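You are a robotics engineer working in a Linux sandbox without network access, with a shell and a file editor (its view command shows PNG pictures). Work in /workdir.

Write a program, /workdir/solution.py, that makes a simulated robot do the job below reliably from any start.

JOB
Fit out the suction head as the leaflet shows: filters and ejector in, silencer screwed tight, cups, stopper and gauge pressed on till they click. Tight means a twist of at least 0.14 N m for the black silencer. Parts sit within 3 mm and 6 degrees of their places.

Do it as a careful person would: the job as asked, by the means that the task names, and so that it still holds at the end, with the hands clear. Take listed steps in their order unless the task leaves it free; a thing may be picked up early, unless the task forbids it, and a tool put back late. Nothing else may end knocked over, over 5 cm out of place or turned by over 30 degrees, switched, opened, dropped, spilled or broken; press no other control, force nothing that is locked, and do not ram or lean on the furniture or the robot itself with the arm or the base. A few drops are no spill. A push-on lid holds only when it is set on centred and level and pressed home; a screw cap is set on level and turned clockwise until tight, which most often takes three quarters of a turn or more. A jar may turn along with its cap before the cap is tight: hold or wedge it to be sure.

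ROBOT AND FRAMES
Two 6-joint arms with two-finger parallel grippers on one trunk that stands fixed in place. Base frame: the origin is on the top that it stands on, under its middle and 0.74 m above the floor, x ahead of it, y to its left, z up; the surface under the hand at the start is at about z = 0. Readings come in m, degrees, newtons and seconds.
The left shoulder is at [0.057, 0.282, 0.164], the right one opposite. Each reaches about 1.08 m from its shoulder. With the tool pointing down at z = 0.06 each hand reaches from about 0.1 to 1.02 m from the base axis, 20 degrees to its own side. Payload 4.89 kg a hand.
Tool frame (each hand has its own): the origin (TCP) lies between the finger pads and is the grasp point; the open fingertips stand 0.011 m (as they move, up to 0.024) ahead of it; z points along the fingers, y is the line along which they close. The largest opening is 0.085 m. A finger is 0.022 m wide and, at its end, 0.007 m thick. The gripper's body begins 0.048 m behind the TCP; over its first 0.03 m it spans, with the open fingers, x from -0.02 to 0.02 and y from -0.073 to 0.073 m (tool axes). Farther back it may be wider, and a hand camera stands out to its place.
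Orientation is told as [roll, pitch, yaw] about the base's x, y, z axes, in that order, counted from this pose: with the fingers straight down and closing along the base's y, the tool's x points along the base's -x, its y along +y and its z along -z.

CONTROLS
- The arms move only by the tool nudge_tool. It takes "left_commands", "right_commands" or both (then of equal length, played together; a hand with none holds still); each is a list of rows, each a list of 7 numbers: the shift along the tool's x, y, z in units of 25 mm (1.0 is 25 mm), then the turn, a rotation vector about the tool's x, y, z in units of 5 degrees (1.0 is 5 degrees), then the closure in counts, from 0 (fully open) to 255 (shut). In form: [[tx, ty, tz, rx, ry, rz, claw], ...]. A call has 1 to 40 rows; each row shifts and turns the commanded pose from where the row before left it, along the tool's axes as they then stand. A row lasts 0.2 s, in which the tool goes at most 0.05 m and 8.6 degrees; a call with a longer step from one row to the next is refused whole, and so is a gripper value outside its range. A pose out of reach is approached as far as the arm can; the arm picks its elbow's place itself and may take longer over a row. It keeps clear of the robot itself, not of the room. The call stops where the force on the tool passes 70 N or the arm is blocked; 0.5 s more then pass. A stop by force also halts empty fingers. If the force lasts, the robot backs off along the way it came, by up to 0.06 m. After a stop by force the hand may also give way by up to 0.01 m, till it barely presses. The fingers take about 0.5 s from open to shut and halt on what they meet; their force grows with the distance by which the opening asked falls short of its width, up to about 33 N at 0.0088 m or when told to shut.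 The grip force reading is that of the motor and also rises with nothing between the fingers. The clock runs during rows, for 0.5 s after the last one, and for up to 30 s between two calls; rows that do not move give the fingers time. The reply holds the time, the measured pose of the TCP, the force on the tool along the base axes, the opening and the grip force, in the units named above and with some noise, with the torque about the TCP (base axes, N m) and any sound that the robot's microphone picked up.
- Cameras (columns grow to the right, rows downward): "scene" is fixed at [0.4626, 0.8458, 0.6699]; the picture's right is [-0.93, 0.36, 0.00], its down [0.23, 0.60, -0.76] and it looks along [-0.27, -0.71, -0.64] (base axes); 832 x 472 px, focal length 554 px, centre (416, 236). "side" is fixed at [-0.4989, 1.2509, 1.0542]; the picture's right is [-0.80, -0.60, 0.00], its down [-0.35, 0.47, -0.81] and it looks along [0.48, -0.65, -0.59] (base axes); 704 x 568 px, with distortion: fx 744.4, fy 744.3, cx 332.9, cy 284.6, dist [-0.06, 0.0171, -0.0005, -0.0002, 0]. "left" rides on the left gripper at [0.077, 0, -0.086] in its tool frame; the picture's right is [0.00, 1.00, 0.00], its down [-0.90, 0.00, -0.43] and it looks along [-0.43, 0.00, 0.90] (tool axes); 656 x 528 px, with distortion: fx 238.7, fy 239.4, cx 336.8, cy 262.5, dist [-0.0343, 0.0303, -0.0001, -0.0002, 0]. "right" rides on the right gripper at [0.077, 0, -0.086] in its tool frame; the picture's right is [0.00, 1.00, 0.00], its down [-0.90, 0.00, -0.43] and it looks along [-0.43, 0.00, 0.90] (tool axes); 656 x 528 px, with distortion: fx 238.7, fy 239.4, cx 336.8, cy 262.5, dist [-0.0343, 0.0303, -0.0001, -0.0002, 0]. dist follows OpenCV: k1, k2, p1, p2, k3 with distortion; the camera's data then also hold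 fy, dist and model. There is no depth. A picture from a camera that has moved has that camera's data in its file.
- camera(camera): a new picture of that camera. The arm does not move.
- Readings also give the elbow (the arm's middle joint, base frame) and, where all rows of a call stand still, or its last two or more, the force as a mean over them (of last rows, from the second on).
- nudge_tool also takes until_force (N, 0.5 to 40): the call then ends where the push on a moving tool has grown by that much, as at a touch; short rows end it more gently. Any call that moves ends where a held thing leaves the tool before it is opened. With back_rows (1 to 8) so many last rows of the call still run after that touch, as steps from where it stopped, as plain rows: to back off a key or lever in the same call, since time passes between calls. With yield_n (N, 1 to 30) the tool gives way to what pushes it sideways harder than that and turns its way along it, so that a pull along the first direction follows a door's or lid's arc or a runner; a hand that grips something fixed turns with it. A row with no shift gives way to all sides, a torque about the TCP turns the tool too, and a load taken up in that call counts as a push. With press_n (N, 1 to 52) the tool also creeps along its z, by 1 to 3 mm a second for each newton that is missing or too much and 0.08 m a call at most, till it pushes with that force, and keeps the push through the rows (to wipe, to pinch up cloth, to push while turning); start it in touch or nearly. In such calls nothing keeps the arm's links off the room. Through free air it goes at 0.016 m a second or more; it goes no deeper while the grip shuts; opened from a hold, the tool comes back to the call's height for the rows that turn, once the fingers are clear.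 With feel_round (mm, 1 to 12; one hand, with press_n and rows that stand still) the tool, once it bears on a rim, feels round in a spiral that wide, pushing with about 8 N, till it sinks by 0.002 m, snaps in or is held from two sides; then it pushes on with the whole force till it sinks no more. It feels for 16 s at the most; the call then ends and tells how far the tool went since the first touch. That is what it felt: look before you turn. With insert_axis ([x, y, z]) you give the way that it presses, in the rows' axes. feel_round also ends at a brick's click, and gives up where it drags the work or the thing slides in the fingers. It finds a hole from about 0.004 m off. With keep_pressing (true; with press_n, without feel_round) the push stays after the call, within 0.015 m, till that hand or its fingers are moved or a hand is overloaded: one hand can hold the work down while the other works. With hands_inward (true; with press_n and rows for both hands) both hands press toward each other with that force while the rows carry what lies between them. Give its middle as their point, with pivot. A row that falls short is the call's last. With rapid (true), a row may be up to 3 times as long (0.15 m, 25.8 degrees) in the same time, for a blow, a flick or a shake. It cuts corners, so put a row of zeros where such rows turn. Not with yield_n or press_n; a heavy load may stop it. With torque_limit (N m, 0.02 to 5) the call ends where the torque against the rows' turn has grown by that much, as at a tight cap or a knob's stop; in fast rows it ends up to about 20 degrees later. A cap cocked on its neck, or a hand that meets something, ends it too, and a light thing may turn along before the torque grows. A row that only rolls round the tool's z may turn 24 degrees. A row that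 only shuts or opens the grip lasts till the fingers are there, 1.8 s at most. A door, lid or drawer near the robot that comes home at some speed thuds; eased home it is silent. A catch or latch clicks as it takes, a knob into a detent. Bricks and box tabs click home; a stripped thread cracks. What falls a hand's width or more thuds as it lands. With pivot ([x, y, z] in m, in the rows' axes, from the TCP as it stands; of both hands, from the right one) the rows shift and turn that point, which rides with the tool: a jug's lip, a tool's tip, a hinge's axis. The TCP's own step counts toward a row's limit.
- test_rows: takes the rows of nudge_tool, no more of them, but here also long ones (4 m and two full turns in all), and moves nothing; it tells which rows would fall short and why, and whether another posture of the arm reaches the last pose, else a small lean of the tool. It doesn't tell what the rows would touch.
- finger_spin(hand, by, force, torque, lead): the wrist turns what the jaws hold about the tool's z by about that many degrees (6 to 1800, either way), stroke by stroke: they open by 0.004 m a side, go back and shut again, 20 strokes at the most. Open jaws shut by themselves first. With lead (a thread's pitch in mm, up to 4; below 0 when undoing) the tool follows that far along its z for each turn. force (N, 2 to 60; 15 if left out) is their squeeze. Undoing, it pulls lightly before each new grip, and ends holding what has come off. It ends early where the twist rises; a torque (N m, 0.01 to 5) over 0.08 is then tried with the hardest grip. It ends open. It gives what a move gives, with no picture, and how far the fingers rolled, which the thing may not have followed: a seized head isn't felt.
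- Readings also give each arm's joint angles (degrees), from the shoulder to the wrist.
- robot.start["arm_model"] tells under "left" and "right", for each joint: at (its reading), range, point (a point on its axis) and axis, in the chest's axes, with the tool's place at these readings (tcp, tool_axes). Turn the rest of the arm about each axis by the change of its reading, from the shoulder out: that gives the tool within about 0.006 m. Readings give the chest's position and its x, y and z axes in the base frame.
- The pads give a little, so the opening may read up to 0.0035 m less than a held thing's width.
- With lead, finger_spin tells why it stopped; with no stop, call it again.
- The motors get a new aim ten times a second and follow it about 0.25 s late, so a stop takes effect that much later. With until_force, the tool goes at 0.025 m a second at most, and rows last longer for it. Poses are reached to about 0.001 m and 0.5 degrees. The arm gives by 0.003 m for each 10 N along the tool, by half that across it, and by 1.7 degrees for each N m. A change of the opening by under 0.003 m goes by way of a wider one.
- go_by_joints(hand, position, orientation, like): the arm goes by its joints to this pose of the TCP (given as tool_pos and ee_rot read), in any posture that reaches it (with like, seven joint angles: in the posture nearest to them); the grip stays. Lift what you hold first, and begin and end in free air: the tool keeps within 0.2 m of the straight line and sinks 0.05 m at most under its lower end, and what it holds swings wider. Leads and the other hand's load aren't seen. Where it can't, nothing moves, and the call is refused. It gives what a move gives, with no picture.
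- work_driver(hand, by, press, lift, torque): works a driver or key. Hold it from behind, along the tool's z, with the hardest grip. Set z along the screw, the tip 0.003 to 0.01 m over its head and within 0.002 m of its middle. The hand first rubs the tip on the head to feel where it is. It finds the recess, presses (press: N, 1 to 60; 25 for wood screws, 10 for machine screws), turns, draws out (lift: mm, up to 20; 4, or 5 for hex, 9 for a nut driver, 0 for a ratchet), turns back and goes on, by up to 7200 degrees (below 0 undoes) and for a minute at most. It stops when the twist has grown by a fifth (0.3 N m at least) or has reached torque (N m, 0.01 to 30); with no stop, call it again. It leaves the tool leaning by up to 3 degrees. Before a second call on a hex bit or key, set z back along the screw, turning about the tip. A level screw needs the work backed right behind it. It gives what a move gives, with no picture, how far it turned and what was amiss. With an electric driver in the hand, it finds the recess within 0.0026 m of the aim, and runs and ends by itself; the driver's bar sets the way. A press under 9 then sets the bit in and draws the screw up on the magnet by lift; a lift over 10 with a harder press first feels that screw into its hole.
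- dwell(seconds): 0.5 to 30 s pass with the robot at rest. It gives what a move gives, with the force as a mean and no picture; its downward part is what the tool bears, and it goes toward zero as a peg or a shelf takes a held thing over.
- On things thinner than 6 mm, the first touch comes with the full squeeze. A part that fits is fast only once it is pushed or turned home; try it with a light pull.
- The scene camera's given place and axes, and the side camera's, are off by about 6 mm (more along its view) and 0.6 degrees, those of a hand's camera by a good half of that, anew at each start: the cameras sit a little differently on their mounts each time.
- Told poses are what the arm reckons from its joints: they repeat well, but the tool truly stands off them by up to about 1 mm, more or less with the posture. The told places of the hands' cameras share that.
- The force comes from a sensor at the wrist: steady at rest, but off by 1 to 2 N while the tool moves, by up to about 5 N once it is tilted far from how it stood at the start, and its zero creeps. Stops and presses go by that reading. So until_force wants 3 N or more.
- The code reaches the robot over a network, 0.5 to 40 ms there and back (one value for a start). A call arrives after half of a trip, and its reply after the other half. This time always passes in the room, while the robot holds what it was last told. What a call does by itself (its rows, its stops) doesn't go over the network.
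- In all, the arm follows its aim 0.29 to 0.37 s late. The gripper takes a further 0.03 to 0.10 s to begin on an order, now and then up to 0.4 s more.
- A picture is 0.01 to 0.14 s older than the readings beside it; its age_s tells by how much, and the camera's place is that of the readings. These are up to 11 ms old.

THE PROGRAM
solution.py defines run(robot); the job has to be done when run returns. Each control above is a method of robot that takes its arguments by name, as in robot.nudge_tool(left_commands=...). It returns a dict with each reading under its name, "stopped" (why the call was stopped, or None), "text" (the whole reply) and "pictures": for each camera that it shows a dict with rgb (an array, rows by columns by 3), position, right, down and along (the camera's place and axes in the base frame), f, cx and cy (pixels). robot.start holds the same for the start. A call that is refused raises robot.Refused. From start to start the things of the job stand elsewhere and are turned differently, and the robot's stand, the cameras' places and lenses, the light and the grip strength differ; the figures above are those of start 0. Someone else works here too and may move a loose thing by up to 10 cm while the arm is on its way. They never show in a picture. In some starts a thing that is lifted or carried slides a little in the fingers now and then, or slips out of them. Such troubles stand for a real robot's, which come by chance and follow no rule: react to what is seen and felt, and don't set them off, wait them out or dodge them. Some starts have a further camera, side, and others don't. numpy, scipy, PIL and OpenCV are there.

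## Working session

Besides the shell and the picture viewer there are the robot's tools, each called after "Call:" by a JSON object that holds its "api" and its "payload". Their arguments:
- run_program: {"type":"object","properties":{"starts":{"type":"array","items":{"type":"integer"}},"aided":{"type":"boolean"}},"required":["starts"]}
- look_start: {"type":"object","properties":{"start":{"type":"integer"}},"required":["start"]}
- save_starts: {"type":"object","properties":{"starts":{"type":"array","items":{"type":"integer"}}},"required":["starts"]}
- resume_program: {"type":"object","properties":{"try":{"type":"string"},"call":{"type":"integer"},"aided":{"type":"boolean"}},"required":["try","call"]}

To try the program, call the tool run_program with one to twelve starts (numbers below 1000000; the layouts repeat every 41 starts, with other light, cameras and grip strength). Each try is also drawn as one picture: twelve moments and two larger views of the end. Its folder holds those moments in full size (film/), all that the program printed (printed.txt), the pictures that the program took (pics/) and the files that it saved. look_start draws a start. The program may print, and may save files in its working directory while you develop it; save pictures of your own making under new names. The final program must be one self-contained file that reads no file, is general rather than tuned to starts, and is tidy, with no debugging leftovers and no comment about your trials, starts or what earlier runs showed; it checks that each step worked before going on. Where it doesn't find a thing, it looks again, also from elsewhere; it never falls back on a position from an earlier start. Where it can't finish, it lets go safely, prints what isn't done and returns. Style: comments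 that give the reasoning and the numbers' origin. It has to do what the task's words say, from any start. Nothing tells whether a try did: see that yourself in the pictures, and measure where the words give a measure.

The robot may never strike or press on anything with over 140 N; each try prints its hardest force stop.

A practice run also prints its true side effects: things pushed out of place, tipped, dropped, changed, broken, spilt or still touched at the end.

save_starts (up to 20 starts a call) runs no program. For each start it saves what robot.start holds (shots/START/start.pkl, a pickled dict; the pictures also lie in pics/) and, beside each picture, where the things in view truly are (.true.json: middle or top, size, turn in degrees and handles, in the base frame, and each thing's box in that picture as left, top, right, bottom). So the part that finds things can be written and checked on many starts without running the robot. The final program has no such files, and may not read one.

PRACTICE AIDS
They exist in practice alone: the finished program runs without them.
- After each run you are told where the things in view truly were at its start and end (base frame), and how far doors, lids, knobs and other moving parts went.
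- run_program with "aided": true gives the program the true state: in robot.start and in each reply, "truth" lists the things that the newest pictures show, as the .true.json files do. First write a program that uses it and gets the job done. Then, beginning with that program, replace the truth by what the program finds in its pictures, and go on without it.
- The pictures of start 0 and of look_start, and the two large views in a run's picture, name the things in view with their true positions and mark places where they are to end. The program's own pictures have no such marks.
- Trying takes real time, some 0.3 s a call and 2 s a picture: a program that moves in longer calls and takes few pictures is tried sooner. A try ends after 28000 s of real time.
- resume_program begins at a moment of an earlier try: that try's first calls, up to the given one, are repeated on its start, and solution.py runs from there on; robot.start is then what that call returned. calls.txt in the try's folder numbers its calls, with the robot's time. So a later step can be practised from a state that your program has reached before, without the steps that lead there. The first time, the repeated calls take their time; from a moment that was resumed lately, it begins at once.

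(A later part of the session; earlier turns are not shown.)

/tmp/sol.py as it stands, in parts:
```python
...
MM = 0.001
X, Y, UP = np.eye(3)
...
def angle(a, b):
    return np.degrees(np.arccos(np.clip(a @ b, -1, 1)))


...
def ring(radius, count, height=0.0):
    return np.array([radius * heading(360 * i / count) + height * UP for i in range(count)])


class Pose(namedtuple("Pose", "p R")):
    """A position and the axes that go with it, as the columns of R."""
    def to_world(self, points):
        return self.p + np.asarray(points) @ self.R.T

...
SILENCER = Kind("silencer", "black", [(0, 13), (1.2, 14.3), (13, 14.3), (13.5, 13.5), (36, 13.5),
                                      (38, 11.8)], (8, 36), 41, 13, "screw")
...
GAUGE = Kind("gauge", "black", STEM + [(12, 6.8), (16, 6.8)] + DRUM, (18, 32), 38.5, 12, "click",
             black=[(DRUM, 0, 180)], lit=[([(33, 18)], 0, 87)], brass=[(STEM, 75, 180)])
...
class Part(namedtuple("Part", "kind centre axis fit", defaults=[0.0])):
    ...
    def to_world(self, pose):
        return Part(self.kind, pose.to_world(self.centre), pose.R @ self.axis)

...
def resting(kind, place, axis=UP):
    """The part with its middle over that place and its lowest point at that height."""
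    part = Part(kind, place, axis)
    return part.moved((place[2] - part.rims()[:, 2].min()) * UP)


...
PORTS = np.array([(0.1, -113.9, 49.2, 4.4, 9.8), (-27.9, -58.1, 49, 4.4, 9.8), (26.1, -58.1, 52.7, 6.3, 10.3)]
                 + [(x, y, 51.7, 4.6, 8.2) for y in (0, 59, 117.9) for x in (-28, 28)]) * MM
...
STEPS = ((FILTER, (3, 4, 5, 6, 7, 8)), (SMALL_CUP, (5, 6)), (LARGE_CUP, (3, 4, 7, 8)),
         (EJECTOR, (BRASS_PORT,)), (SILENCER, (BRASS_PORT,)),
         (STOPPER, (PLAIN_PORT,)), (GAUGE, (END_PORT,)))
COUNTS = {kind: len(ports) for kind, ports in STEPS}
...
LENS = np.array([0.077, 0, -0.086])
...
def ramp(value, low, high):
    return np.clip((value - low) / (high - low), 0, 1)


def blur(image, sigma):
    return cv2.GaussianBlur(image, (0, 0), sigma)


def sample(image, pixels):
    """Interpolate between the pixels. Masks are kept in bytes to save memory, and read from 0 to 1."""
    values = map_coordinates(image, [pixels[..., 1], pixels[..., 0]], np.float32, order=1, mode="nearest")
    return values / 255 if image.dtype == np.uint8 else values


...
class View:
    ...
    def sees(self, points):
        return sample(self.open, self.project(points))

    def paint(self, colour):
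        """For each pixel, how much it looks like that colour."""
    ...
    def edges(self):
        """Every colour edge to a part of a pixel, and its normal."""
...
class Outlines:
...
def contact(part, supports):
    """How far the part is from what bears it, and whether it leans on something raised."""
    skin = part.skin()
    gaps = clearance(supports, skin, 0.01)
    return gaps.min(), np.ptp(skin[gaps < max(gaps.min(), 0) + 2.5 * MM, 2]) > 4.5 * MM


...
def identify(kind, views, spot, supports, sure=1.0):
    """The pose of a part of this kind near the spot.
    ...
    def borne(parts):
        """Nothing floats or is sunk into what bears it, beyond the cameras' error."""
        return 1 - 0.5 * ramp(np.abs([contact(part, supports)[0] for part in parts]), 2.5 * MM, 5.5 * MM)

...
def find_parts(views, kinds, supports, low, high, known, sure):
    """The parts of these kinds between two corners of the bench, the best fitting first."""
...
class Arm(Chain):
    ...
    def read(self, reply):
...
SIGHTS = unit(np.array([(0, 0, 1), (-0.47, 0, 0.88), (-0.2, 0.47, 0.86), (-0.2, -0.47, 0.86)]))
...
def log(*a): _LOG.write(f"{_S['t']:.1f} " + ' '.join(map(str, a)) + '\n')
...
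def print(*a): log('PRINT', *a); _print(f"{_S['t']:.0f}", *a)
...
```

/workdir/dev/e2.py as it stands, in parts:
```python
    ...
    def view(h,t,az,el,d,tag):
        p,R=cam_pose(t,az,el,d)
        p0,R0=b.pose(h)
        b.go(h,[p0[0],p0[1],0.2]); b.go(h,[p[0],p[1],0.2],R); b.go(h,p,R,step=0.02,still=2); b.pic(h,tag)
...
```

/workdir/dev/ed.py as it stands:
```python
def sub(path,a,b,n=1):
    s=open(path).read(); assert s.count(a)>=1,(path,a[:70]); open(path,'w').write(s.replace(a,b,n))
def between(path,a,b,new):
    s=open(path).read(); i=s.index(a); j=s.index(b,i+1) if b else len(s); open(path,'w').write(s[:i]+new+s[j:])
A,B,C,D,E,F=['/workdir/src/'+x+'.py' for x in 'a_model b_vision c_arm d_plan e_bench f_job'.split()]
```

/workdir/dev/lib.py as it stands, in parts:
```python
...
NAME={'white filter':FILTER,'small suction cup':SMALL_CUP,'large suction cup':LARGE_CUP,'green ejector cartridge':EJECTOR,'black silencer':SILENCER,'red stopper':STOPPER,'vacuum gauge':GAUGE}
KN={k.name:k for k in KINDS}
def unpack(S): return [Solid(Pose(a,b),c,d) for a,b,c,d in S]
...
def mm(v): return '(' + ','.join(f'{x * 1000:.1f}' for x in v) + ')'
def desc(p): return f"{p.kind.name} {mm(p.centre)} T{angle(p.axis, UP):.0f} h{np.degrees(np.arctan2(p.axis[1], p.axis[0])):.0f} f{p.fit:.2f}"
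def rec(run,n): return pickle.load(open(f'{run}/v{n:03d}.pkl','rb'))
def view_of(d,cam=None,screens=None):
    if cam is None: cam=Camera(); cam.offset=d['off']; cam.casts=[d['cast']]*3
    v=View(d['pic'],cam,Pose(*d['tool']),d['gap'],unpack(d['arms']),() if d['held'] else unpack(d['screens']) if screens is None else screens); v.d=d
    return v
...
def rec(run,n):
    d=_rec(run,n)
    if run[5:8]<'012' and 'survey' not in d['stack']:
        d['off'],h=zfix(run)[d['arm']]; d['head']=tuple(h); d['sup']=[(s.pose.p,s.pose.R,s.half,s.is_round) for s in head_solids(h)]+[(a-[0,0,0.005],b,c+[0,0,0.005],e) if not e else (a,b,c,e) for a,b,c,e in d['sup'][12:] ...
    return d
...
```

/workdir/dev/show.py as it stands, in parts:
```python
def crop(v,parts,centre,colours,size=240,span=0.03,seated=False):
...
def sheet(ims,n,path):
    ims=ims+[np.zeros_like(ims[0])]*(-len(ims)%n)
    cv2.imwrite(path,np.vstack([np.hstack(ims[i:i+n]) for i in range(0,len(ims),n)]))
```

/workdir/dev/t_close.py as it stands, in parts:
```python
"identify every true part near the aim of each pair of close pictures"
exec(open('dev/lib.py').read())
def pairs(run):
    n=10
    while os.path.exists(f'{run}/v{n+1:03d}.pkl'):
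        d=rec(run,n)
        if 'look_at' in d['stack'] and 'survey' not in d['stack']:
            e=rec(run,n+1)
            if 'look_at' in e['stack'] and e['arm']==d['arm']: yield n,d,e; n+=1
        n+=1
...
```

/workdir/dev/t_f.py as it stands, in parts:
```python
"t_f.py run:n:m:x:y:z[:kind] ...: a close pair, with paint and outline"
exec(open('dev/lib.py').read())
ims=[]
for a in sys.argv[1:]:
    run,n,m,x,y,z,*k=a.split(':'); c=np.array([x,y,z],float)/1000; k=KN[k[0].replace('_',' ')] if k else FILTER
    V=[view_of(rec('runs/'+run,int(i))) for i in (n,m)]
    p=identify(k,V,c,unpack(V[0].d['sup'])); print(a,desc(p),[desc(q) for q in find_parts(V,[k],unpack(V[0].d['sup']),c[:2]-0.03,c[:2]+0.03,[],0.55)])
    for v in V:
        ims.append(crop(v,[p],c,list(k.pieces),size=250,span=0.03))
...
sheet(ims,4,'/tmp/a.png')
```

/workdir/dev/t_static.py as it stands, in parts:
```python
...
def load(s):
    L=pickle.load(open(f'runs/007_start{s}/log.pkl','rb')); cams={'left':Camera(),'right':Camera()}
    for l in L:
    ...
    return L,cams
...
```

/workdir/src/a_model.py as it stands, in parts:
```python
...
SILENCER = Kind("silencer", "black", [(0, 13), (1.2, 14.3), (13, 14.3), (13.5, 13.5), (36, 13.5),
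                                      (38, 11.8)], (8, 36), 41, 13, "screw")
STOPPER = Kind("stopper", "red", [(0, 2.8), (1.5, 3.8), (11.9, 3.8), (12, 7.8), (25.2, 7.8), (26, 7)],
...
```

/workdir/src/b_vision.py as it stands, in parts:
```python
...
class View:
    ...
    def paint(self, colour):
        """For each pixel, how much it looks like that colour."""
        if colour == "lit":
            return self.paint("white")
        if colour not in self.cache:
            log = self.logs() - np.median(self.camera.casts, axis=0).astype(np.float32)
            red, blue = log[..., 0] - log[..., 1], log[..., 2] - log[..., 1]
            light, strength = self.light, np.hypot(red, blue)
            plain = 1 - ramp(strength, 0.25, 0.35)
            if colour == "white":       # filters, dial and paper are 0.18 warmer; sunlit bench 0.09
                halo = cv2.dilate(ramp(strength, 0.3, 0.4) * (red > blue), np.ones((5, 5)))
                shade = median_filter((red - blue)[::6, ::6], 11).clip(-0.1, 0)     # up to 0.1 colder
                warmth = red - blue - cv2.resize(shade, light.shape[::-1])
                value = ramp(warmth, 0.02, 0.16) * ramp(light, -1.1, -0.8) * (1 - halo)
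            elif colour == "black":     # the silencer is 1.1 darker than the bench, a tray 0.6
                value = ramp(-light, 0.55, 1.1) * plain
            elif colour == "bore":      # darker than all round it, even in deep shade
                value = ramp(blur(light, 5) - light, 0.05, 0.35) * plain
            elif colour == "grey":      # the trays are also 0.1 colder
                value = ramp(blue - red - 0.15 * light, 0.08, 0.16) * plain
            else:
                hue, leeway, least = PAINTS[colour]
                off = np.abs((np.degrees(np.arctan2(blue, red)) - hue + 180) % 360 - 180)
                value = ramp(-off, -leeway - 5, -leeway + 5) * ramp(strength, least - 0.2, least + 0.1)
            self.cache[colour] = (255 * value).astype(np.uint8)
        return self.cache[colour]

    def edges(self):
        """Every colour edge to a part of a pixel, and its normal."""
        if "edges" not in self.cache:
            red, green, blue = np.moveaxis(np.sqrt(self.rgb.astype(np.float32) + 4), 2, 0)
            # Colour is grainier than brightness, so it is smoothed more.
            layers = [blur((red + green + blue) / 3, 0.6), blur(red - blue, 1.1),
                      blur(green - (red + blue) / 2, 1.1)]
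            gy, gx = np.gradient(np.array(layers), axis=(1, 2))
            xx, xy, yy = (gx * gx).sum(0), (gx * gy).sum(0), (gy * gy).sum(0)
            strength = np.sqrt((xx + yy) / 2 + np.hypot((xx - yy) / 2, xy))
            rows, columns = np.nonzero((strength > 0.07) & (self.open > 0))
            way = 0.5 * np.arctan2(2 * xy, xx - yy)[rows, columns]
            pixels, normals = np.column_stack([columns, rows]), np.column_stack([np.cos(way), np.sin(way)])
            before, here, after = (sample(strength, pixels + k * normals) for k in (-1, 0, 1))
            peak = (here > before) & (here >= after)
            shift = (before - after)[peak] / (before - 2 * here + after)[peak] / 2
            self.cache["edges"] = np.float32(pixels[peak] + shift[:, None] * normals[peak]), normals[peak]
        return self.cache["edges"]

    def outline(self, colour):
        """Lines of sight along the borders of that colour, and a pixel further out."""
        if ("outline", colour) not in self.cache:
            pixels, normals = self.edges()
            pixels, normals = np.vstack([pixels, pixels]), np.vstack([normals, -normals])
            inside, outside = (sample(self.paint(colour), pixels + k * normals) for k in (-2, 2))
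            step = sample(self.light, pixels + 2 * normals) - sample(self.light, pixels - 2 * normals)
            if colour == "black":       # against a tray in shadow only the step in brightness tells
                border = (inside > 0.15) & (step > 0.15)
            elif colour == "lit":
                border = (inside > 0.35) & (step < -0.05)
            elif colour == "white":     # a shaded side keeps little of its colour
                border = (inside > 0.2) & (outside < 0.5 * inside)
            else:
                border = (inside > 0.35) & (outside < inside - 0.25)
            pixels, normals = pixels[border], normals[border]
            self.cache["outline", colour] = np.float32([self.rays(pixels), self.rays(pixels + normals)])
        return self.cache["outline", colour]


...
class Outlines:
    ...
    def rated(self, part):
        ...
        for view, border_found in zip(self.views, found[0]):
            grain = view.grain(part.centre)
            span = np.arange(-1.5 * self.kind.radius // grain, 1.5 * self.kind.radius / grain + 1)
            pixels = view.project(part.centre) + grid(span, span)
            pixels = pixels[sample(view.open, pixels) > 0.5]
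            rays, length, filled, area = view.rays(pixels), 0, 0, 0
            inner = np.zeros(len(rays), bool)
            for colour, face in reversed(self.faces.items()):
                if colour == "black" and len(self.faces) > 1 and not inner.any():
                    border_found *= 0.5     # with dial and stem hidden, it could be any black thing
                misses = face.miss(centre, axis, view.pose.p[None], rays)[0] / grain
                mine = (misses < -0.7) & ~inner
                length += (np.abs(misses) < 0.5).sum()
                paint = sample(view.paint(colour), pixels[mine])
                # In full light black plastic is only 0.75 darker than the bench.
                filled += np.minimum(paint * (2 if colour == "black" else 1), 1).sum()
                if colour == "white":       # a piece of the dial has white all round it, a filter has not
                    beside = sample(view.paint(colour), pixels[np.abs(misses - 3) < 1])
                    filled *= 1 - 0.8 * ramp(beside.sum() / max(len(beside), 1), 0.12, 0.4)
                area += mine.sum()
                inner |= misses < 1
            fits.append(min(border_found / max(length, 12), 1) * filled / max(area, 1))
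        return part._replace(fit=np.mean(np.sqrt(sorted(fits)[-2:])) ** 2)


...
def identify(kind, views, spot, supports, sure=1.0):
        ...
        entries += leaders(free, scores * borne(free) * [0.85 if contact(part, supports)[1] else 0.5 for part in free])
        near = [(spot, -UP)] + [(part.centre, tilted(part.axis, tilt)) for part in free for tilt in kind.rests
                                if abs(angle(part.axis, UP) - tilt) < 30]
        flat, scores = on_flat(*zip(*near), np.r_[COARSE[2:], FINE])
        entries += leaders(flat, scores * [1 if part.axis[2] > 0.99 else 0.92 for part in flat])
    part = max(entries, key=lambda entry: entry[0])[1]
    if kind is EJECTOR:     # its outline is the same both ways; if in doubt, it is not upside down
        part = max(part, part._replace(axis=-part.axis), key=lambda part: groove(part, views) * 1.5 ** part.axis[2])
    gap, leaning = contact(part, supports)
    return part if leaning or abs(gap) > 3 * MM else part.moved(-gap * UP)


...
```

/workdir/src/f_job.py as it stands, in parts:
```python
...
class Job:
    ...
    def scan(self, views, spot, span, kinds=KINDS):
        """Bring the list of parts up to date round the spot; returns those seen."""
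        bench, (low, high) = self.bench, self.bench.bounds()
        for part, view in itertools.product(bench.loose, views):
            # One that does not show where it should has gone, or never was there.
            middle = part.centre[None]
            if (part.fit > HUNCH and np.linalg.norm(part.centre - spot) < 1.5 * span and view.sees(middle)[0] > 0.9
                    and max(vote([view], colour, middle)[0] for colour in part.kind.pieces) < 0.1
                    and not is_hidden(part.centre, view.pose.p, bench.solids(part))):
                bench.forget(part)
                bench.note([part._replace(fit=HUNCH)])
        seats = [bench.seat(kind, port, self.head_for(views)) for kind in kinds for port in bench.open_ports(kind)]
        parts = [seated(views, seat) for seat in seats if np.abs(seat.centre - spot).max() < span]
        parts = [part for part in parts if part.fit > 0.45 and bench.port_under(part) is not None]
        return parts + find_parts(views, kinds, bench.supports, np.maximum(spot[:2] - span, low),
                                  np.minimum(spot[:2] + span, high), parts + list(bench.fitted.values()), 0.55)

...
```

View /tmp/a.png

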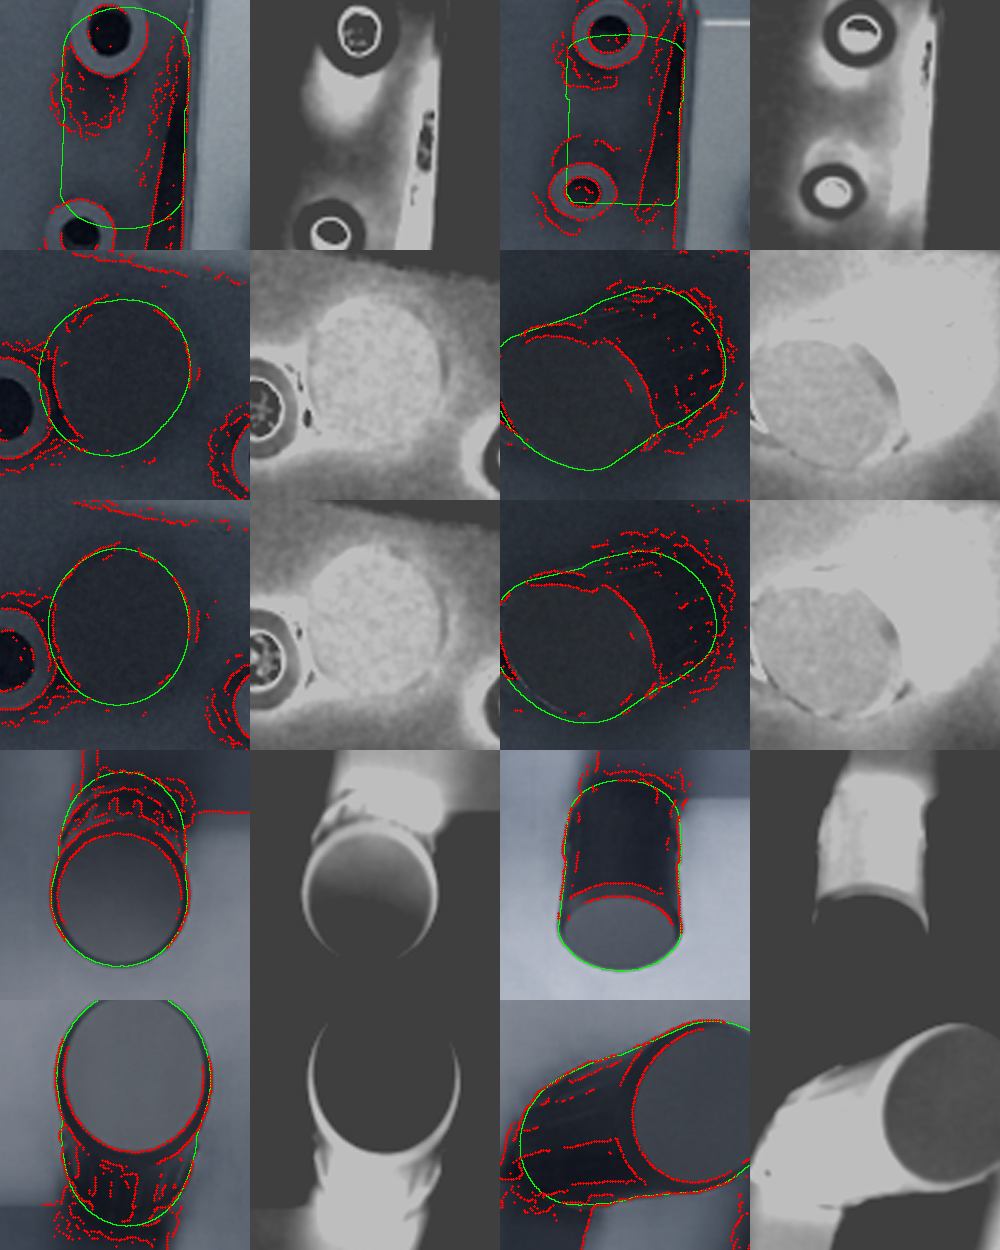

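```bash
cd /workdir && export OMP_NUM_THREADS=1 && cat > dev/mkpairs.py <<'EOF'
"index of all close pairs with their aim"
exec(open('dev/t_close.py').read().split("if __name__")[0])
L=[]
for run in sorted(glob.glob('runs/01[3-9]_*')+glob.glob('runs/02*_*')):
    if not os.path.exists(run+'/v030.pkl'): continue
    for n,d,e in pairs(run):
        if 'search' in d['stack']: continue
        best=None; R=d['tool'][1]; p,q=[Pose(*x['tool']).to_world(LENS) for x in (d,e)]
        for a,b in itertools.permutations(SIGHTS,2):
            A=np.column_stack([R@a,-R@b]); s=np.linalg.lstsq(A,q-p,rcond=None)[0]
            er=np.linalg.norm(A@s-(q-p))+abs(s[0]-s[1])+abs((p+s[0]*R@a)[2]-0.02)*0.1
            if s[0]>0.1 and (best is None or er<best[0]): best=(er,p+s[0]*R@a)
        if best and best[0]<0.02: L.append(dict(run=run,n=n,aim=best[1],truth=list({(t['name'],tuple(t['centre'])):t for t in (d['truth'] or [])+(e['truth'] or []) if t['name'] in NAME}.values()),fitted=d['fitted'],inspect='inspect' in d['stack']))
pickle.dump(L,open('/tmp/pairs.pkl','wb')); print(len(L))
EOF
python3 dev/mkpairs.py; cat > dev/t_kind.py <<'EOF'
"t_kind.py kind half: true and false fits of one kind over the close pairs"
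exec(open('dev/lib.py').read())
k=KN[sys.argv[1]]; TRUE,FALSE=[],[]
steps=[s[0].name for s in STEPS]
for i,L in enumerate(pickle.load(open('/tmp/pairs.pkl','rb'))):
    if i%2!=int(sys.argv[2]) or any(f[0]==k.name for f in L['fitted']): continue
    c=L['aim']; T=[t for t in L['truth'] if NAME[t['name']] is k]; near=[t for t in T if np.abs(np.array(t['centre'])-c).max()<0.05]
    now=L['inspect'] and all(sum(f[0]==s for f in L['fitted'])==COUNTS[KN[s]] for s in steps[:steps.index(k.name)])
    if not (near or now or (i//2)%8==0): continue
    d=rec(L['run'],L['n']); V=[view_of(d),view_of(rec(L['run'],L['n']+1))]; sup=unpack(d['sup']); head=Pose(*d['head'])
    known=[resting(KN[f],head.to_world([*PORTS[p,:2],KN[f].seat])) for f,p in d['fitted']]
    P=[p for p in find_parts(V,[SILENCER,GAUGE] if k in (SILENCER,GAUGE) else [k],sup,c[:2]-0.06,c[:2]+0.06,known,0.55) if p.kind is k]
    def hit(p,t): return np.linalg.norm(p.centre-t['centre'])<0.004 and abs(angle(p.axis,UP)-t['tilt'])<8
    for t in near:
        if min(v.sees(t['centre']+ring(0.012,4)).min() for v in V)==1 and not 0.045<t['centre'][2]:
            m=[p for p in P if hit(p,t)]; TRUE.append((round(m[0].fit,2) if m else 0,L['run'][5:],L['n'],mm(t['centre']),t['tilt'],'aimed' if np.abs(np.array(t['centre'])-c).max()<0.015 else ''))
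    FALSE+=[(round(p.fit,2),L['run'][5:],L['n'],desc(p),'near' if any(np.linalg.norm(p.centre-t['centre'])<0.025 for t in T) else '') for p in P if p.fit>0.1 and not any(hit(p,t) for t in T)]
pickle.dump((TRUE,FALSE),open(f'/tmp/k{sys.argv[2]}.pkl','wb'))
EOF
cat > dev/tk.sh <<'EOF'
export OMP_NUM_THREADS=1; (python3 dev/t_kind.py "$1" 0 & python3 dev/t_kind.py "$1" 1; wait); python3 - <<'E'
import pickle,numpy as np,os
a,b=[pickle.load(open(f'/tmp/k{i}.pkl','rb')) for i in (0,1)]; T,F=a[0]+b[0],a[1]+b[1]; N=int(os.environ.get('N',9))
print(len(T),np.round(np.percentile([t[0] for t in T],[10,25,50,75]),2)); [print(' T',*t) for t in sorted(T)[:N]]
print(len(F),'over .25:',sum(f[0]>.25 for f in F)); [print(' F',*t) for t in sorted(F)[::-1][:N]]
E
EOF
time bash dev/tk.sh silencer
```

```text
1331
36 [0.   0.36 0.58 0.78]
 T 0 013_start9 156 (216.0,-274.0,14.0) 90 
 T 0 017_start29 118 (262.0,-139.0,22.0) 15 aimed
 T 0 017_start29 122 (262.0,-139.0,22.0) 15 
 T 0 017_start29 130 (262.0,-139.0,22.0) 15 
 T 0 017_start29 134 (262.0,-139.0,22.0) 15 
 T 0 017_start29 142 (262.0,-139.0,22.0) 15 aimed
 T 0 017_start7 107 (217.0,-333.0,25.0) 0 
 T 0 017_start7 127 (217.0,-333.0,25.0) 0 aimed
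 T 0.24 017_start7 111 (217.0,-333.0,25.0) 0 aimed
83 over .25: 15
 F 0.65 016_start3 28 silencer (425.9,36.0,19.0) T180 h-143 f0.65 near
 F 0.43 013_start15 28 silencer (356.7,-90.3,36.6) T20 h73 f0.43 
 F 0.38 016_start17 166 silencer (344.5,48.9,4.2) T85 h-89 f0.38 
 F 0.37 017_start29 128 silencer (279.7,-140.9,25.8) T45 h-176 f0.37 near
 F 0.33 017_start7 121 silencer (282.3,-208.2,34.9) T92 h177 f0.33 
 F 0.33 013_start9 156 silencer (220.5,-273.3,14.3) T90 h176 f0.33 near
 F 0.32 016_start12 87 silencer (323.6,-173.1,75.8) T107 h-90 f0.32 
 F 0.29 017_start7 119 silencer (266.5,-208.8,35.3) T66 h0 f0.29 
 F 0.29 017_start7 107 silencer (216.3,-334.1,18.9) T90 h171 f0.29 near
real	4m22.966s
user	7m48.828s
sys	0m4.250s
```

```bash
cd /workdir && export OMP_NUM_THREADS=1 && python3 - <<'EOF'
exec(open('dev/lib.py').read())
ims=[];ims2=[]
for run,n,c in (('017_start7',127,(217,-333,25)),('017_start7',128,(217,-333,25)),('017_start7',119,(266,-208,25)),('017_start29',122,(262,-139,22)),('013_start9',156,(216,-274,14)),('013_start9',157,(216,-274,14)),('016_start3',28,(426,36,19)),('016_start3',29,(426,36,19)),('013_start15',28,(357,-90,36)),('016_start17',166,(344,49,4))):
    v=view_of(rec('runs/'+run,n)); c=np.array(c)*MM
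    ims.append(crop(v,[],c,[],size=240,span=0.035))
    red, green, blue = np.moveaxis(np.sqrt(v.rgb.astype(np.float32) + 4), 2, 0)
    layers = [blur((red + green + blue) / 3, 0.6), blur(red - blue, 1.1), blur(green - (red + blue) / 2, 1.1)]
    gy, gx = np.gradient(np.array(layers), axis=(1, 2))
    xx, xy, yy = (gx * gx).sum(0), (gx * gy).sum(0), (gy * gy).sum(0)
    s = np.sqrt((xx + yy) / 2 + np.hypot((xx - yy) / 2, xy)); print(run,n,np.round(np.percentile(s[:200],[25,50,75]),3))
    rgb=v.rgb; v.rgb=np.repeat(np.clip(s*400,0,255).astype(np.uint8)[...,None],3,2); v.logs=lambda:np.log(np.full(rgb.shape,130.0))+v.light[...,None]; ims2.append(crop(v,[],c,[],size=240,span=0.035))
sheet(ims[:5]+ims2[:5]+ims[5:]+ims2[5:],5,'/tmp/a.png')
EOF
```

```text
017_start7 127 [0.036 0.053 0.079]
017_start7 128 [0.032 0.046 0.066]
017_start7 119 [0.04  0.063 0.113]
017_start29 122 [0.018 0.03  0.073]
013_start9 156 [0.04  0.06  0.095]
013_start9 157 [0.038 0.056 0.087]
016_start3 28 [0.057 0.096 0.186]
016_start3 29 [0.046 0.07  0.119]
013_start15 28 [0.022 0.036 0.077]
016_start17 166 [0.034 0.049 0.074]
```

View /tmp/a.png

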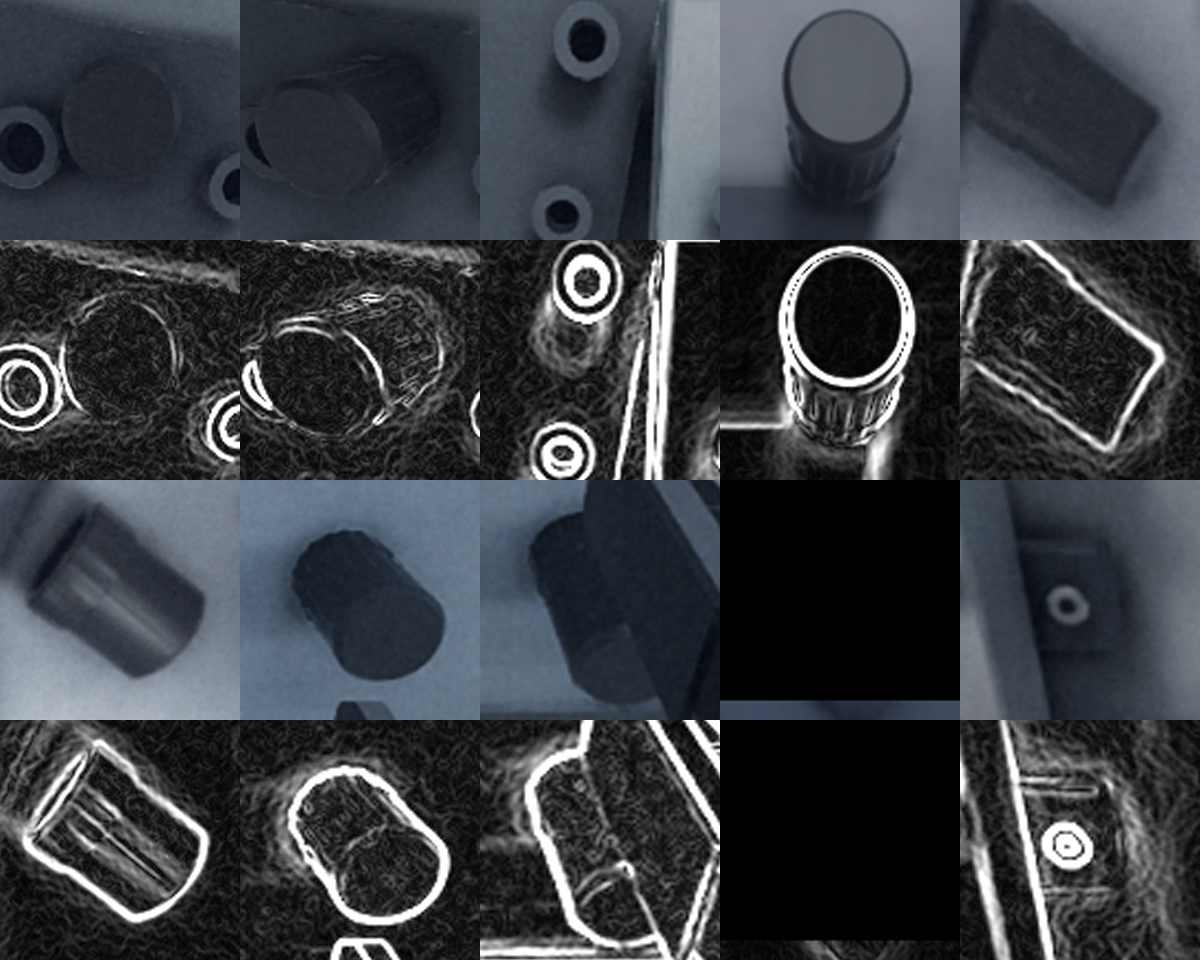

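```bash
cd /workdir && export OMP_NUM_THREADS=1 && cp -r src src_017 && sed -i 's/if not (near or now or (i\/\/2)%8==0): continue/if not (near or now): continue/' dev/t_kind.py && python3 - <<'EOF'
exec(open('dev/ed.py').read())
sub(A,'''(38, 11.8)], (8, 36), 41, 13, "screw")''','''(38, 11.8)], (8, 36), 41, 13, "screw", smooth=[([(38, 11.8)], 0, 70)])''')
sub(B,'''            elif colour == "bore":''','''            elif colour == "smooth":    # the silencer's top, which may shine; grain makes edges of 0.1
                value = ramp(-self.edges()[3], -0.3, -0.15) * plain
            elif colour == "bore":''')
sub(B,'''        """Every colour edge to a part of a pixel, and its normal."""''','''        """Every colour edge to a part of a pixel, its normal and strength, and the map of strengths."""''')
sub(B,'''            self.cache["edges"] = np.float32(pixels[peak] + shift[:, None] * normals[peak]), normals[peak]
''','''            self.cache["edges"] = (np.float32(pixels[peak] + shift[:, None] * normals[peak]), normals[peak],
                                   here[peak], np.float16(strength))
''')
sub(B,'''            pixels, normals = self.edges()
''','''            pixels, normals, strengths, _ = self.edges()
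''')
sub(B,'''            elif colour == "lit":
                border''','''            elif colour == "smooth":
                border = (np.tile(strengths, 2) > 0.17) & (sample(self.paint(colour), pixels - 4 * normals) > 0.7)
            elif colour == "lit":
                border''')
sub(B,'''if colour == "black" and len(self.faces) > 1 and not inner.any():''','''if colour == "black" and self.kind is GAUGE and not inner.any():''')
sub(B,'''    gap, leaning = contact(part, supports)
''','''    gap, leaning = contact(part, supports)
    part = part._replace(fit=part.fit * borne([part])[0])
''')
sub(F,'''for colour in part.kind.pieces) < 0.1''','''for colour in {*part.kind.pieces} - {"smooth"}) < 0.1''')
EOF
time bash dev/tk.sh silencer
```

```text
36 [0.   0.28 0.55 0.61]
 T 0 013_start9 55 (216.0,-274.0,14.0) 90 
 T 0 013_start9 156 (216.0,-274.0,14.0) 90 
 T 0 017_start18 43 (450.0,-267.0,22.0) 14 
 T 0 017_start29 118 (262.0,-139.0,22.0) 15 aimed
 T 0 017_start29 122 (262.0,-139.0,22.0) 15 
 T 0 017_start29 130 (262.0,-139.0,22.0) 15 
 T 0 017_start29 134 (262.0,-139.0,22.0) 15 
 T 0 017_start29 142 (262.0,-139.0,22.0) 15 aimed
 T 0.28 017_start7 111 (217.0,-333.0,25.0) 0 aimed
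34 over .25: 5
 F 0.34 017_start7 121 silencer (282.0,-208.2,34.7) T91 h178 f0.34 
 F 0.32 013_start9 156 silencer (220.5,-273.3,14.3) T90 h176 f0.32 near
 F 0.28 017_start7 119 silencer (266.5,-208.8,35.4) T65 h0 f0.28 
 F 0.28 017_start7 115 silencer (224.1,-322.8,27.6) T68 h104 f0.28 near
 F 0.28 017_start29 128 silencer (278.6,-142.1,25.0) T0 h0 f0.28 near
 F 0.23 017_start7 105 silencer (281.6,-202.8,48.2) T56 h15 f0.23 
 F 0.22 017_start29 130 silencer (272.1,-140.5,22.8) T30 h-16 f0.22 near
 F 0.2 017_start7 103 silencer (277.1,-208.3,27.6) T45 h-5 f0.20 
 F 0.19 017_start29 122 silencer (270.3,-139.7,22.6) T36 h171 f0.19 near
real	3m10.139s
user	5m13.017s
sys	0m1.071s
```

```bash
cd /workdir && export OMP_NUM_THREADS=1 && time python3 dev/t_f.py 017_start7:121:122:282:-208:34:silencer 017_start7:127:128:217:-333:25:silencer 013_start9:156:157:216:-274:14:silencer 017_start29:118:119:262:-139:22:silencer  017_start29:142:143:262:-139:22:silencer
```

```text
017_start7:121:122:282:-208:34:silencer silencer (279.4,-208.6,40.2) T43 h-2 f0.21 ['silencer (264.3,-207.5,26.0) T44 h1 f0.21']
017_start7:127:128:217:-333:25:silencer silencer (217.6,-333.1,25.0) T0 h0 f0.30 ['silencer (217.6,-333.1,25.0) T0 h0 f0.29']
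013_start9:156:157:216:-274:14:silencer silencer (220.6,-273.3,14.3) T90 h176 f0.34 ['silencer (220.5,-273.3,14.3) T90 h176 f0.31']
017_start29:118:119:262:-139:22:silencer silencer (263.3,-138.1,24.0) T18 h174 f0.53 ['silencer (278.7,-142.0,22.7) T122 h161 f0.23']
017_start29:142:143:262:-139:22:silencer silencer (261.9,-137.8,23.1) T14 h174 f0.59 ['silencer (284.0,-143.4,25.2) T0 h0 f0.15', 'silencer (290.6,-165.2,61.5) T39 h147 f0.06', 'silencer (259.5,-111.6,57.9) T12 h-2 f0.03']
real	0m25.878s
user	0m25.747s
sys	0m0.106s
```

View /tmp/a.png

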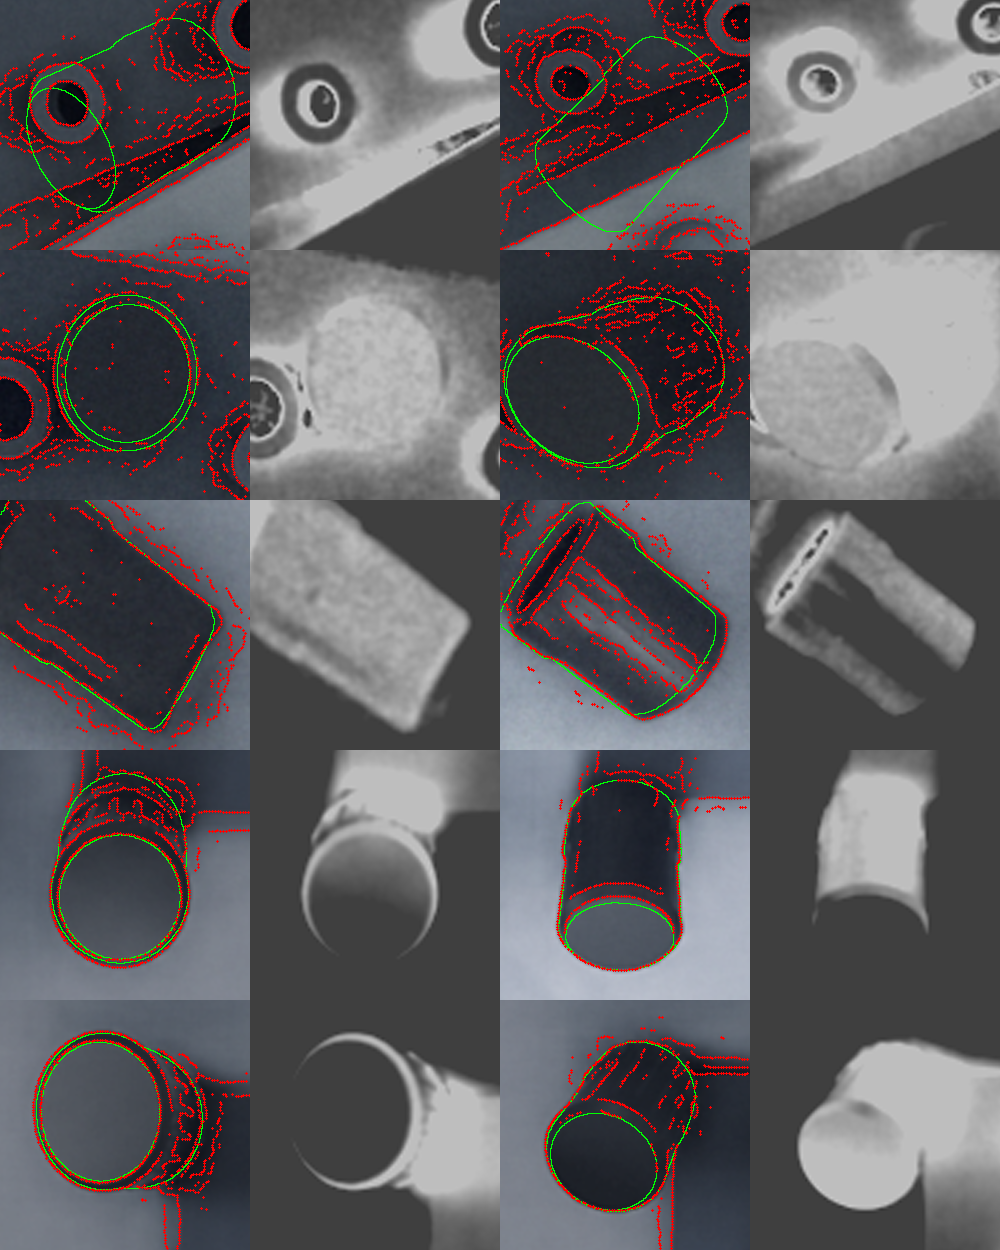

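```bash
cd /workdir && export OMP_NUM_THREADS=1 && cat > dev/t_sil.py <<'EOF'
exec(open('dev/lib.py').read())
FALSE=[('017_start7',121,282,-208,34),('017_start7',119,266,-208,34),('017_start7',105,281,-203,40),('017_start7',103,277,-208,27),('016_start17',166,344,49,6),('016_start12',87,323,-173,70),('013_start15',28,357,-90,36),('017_start29',122,342,-53,9),('017_start29',124,317,-314,13),('017_start7',113,283,-253,40),('017_start7',115,242,-276,28),('017_start7',124,271,-370,25),('016_start17',164,346,-160,9)]
cases=[(L['run'],L['n'],np.array(t['centre']),t['tilt']) for L in pickle.load(open('/tmp/pairs.pkl','rb')) for t in L['truth'] if t['name']=='black silencer' and np.abs(np.array(t['centre'])-L['aim']).max()<0.04 and t['centre'][2]<0.045]
cases+=[('runs/'+r,n,np.array(c)*MM,None) for r,n,*c in FALSE]
for run,n,c,tilt in cases[int(sys.argv[1])::2]:
    V=[view_of(rec(run,n+i)) for i in (0,1)]
    if tilt is not None and min(v.sees(c+ring(0.012,4)).min() for v in V)<1: continue
    p=identify(SILENCER,V,c+[0.003,-0.003,0.002],unpack(V[0].d['sup']))
    print('F' if tilt is None else 'T' if np.linalg.norm(p.centre-c)<0.003 and abs(angle(p.axis,UP)-tilt)<7 else 'X',f'{p.fit:.2f}',run[5:],n,desc(p) if tilt is None else mm(p.centre-c)+f' T{angle(p.axis,UP):.0f}/{tilt}')
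EOF
cat > dev/ts.sh <<'EOF'
export OMP_NUM_THREADS=1; (python3 dev/t_sil.py 0 >/tmp/o1.txt & python3 dev/t_sil.py 1 >/tmp/o2.txt; wait); cat /tmp/o1.txt /tmp/o2.txt | sort > /tmp/o.txt; grep ^X /tmp/o.txt; for k in T F; do echo $k $(grep ^$k /tmp/o.txt | cut -d' ' -f2); done; grep ^T /tmp/o.txt | head -3; grep ^F /tmp/o.txt | tail -3
EOF
python3 - <<'EOF'
exec(open('dev/ed.py').read())
sub(A,'''(38, 11.8)], (8, 36), 41, 13, "screw", smooth=[([(38, 11.8)], 0, 70)])''','''(38, 12.2)], (8, 36), 41, 13, "screw", smooth=[([(38, 12.2)], 0, 70)])''')
sub(B,"(np.tile(strengths, 2) > 0.17)","(np.tile(strengths, 2) > 0.15)")
sub(B,'''                length += (np.abs(misses) < 0.5).sum()
                paint = sample(view.paint(colour), pixels[mine])
''','''                paint = sample(view.paint(colour), pixels[mine])
                if colour == "smooth":      # its rim may not show, but nothing may show inside it
                    border_found *= np.mean(np.r_[1, sample(view.paint(colour), pixels[misses < -3])]) ** 3
                    paint = np.ones(len(paint))
                else:
                    length += (np.abs(misses) < 0.5).sum()
''')
EOF
time bash dev/ts.sh; mv src src_new; cp -r src_017 src; echo OLD; bash dev/ts.sh; rm -r src; mv src_new src
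```

```text
X 0.34 013_start9 156 (4.6,0.6,0.3) T90/90
X 0.43 013_start9 126 (2.9,0.9,0.3) T90/90
X 0.66 017_start7 109 (4.4,-1.9,4.0) T0/0
T 0.46 0.49 0.62 0.65 0.75 0.83 0.85 0.86 0.88 0.92 0.93 0.94 0.94 0.95 0.95 0.95 0.96 0.96 0.96 0.97 0.98 0.98 0.98 0.98 0.99 0.99 0.99 1.00 1.00 1.00
F 0.02 0.02 0.08 0.12 0.12 0.14 0.15 0.15 0.17 0.18 0.21 0.22 0.28
T 0.46 013_start9 193 (2.5,0.6,-0.7) T90/90
T 0.49 013_start9 190 (2.5,-0.7,0.1) T92/90
T 0.62 017_start7 127 (0.8,-0.4,0.0) T0/0
F 0.21 017_start7 124 silencer (271.6,-370.0,26.3) T0 h0 f0.21
F 0.22 017_start7 105 silencer (280.9,-203.4,46.4) T45 h22 f0.22
F 0.28 017_start7 119 silencer (272.0,-208.9,38.0) T84 h1 f0.28
OLD
X 0.29 017_start29 118 (1.2,0.8,-1.9) T23/15
X 0.32 017_start7 127 (0.2,-1.3,-0.7) T11/0
X 0.33 013_start9 156 (4.5,0.7,0.3) T90/90
X 0.34 017_start7 107 (-1.8,-1.1,-5.0) T81/0
X 0.43 013_start9 126 (2.9,1.0,0.3) T90/90
X 0.49 017_start7 109 (2.5,-1.5,1.9) T11/0
T 0.16 0.28 0.33 0.40 0.47 0.47 0.49 0.49 0.51 0.59 0.60 0.60 0.64 0.73 0.73 0.74 0.76 0.77 0.77 0.78 0.80 0.81 0.81 0.84 0.84 0.84 0.86
F 0.02 0.02 0.05 0.05 0.06 0.09 0.14 0.14 0.22 0.28 0.34 0.39 0.39
T 0.16 017_start29 122 (1.3,0.4,1.7) T20/15
T 0.28 017_start7 111 (1.3,-1.6,1.7) T0/0
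T 0.33 017_start29 142 (1.5,1.1,1.8) T22/15
F 0.34 016_start12 87 silencer (322.7,-176.4,67.7) T68 h12 f0.34
F 0.39 013_start15 28 silencer (356.4,-88.8,40.5) T65 h151 f0.39
F 0.39 016_start17 166 silencer (345.9,46.9,7.0) T81 h88 f0.39
real	0m42.772s
user	1m17.173s
sys	0m0.662s
```

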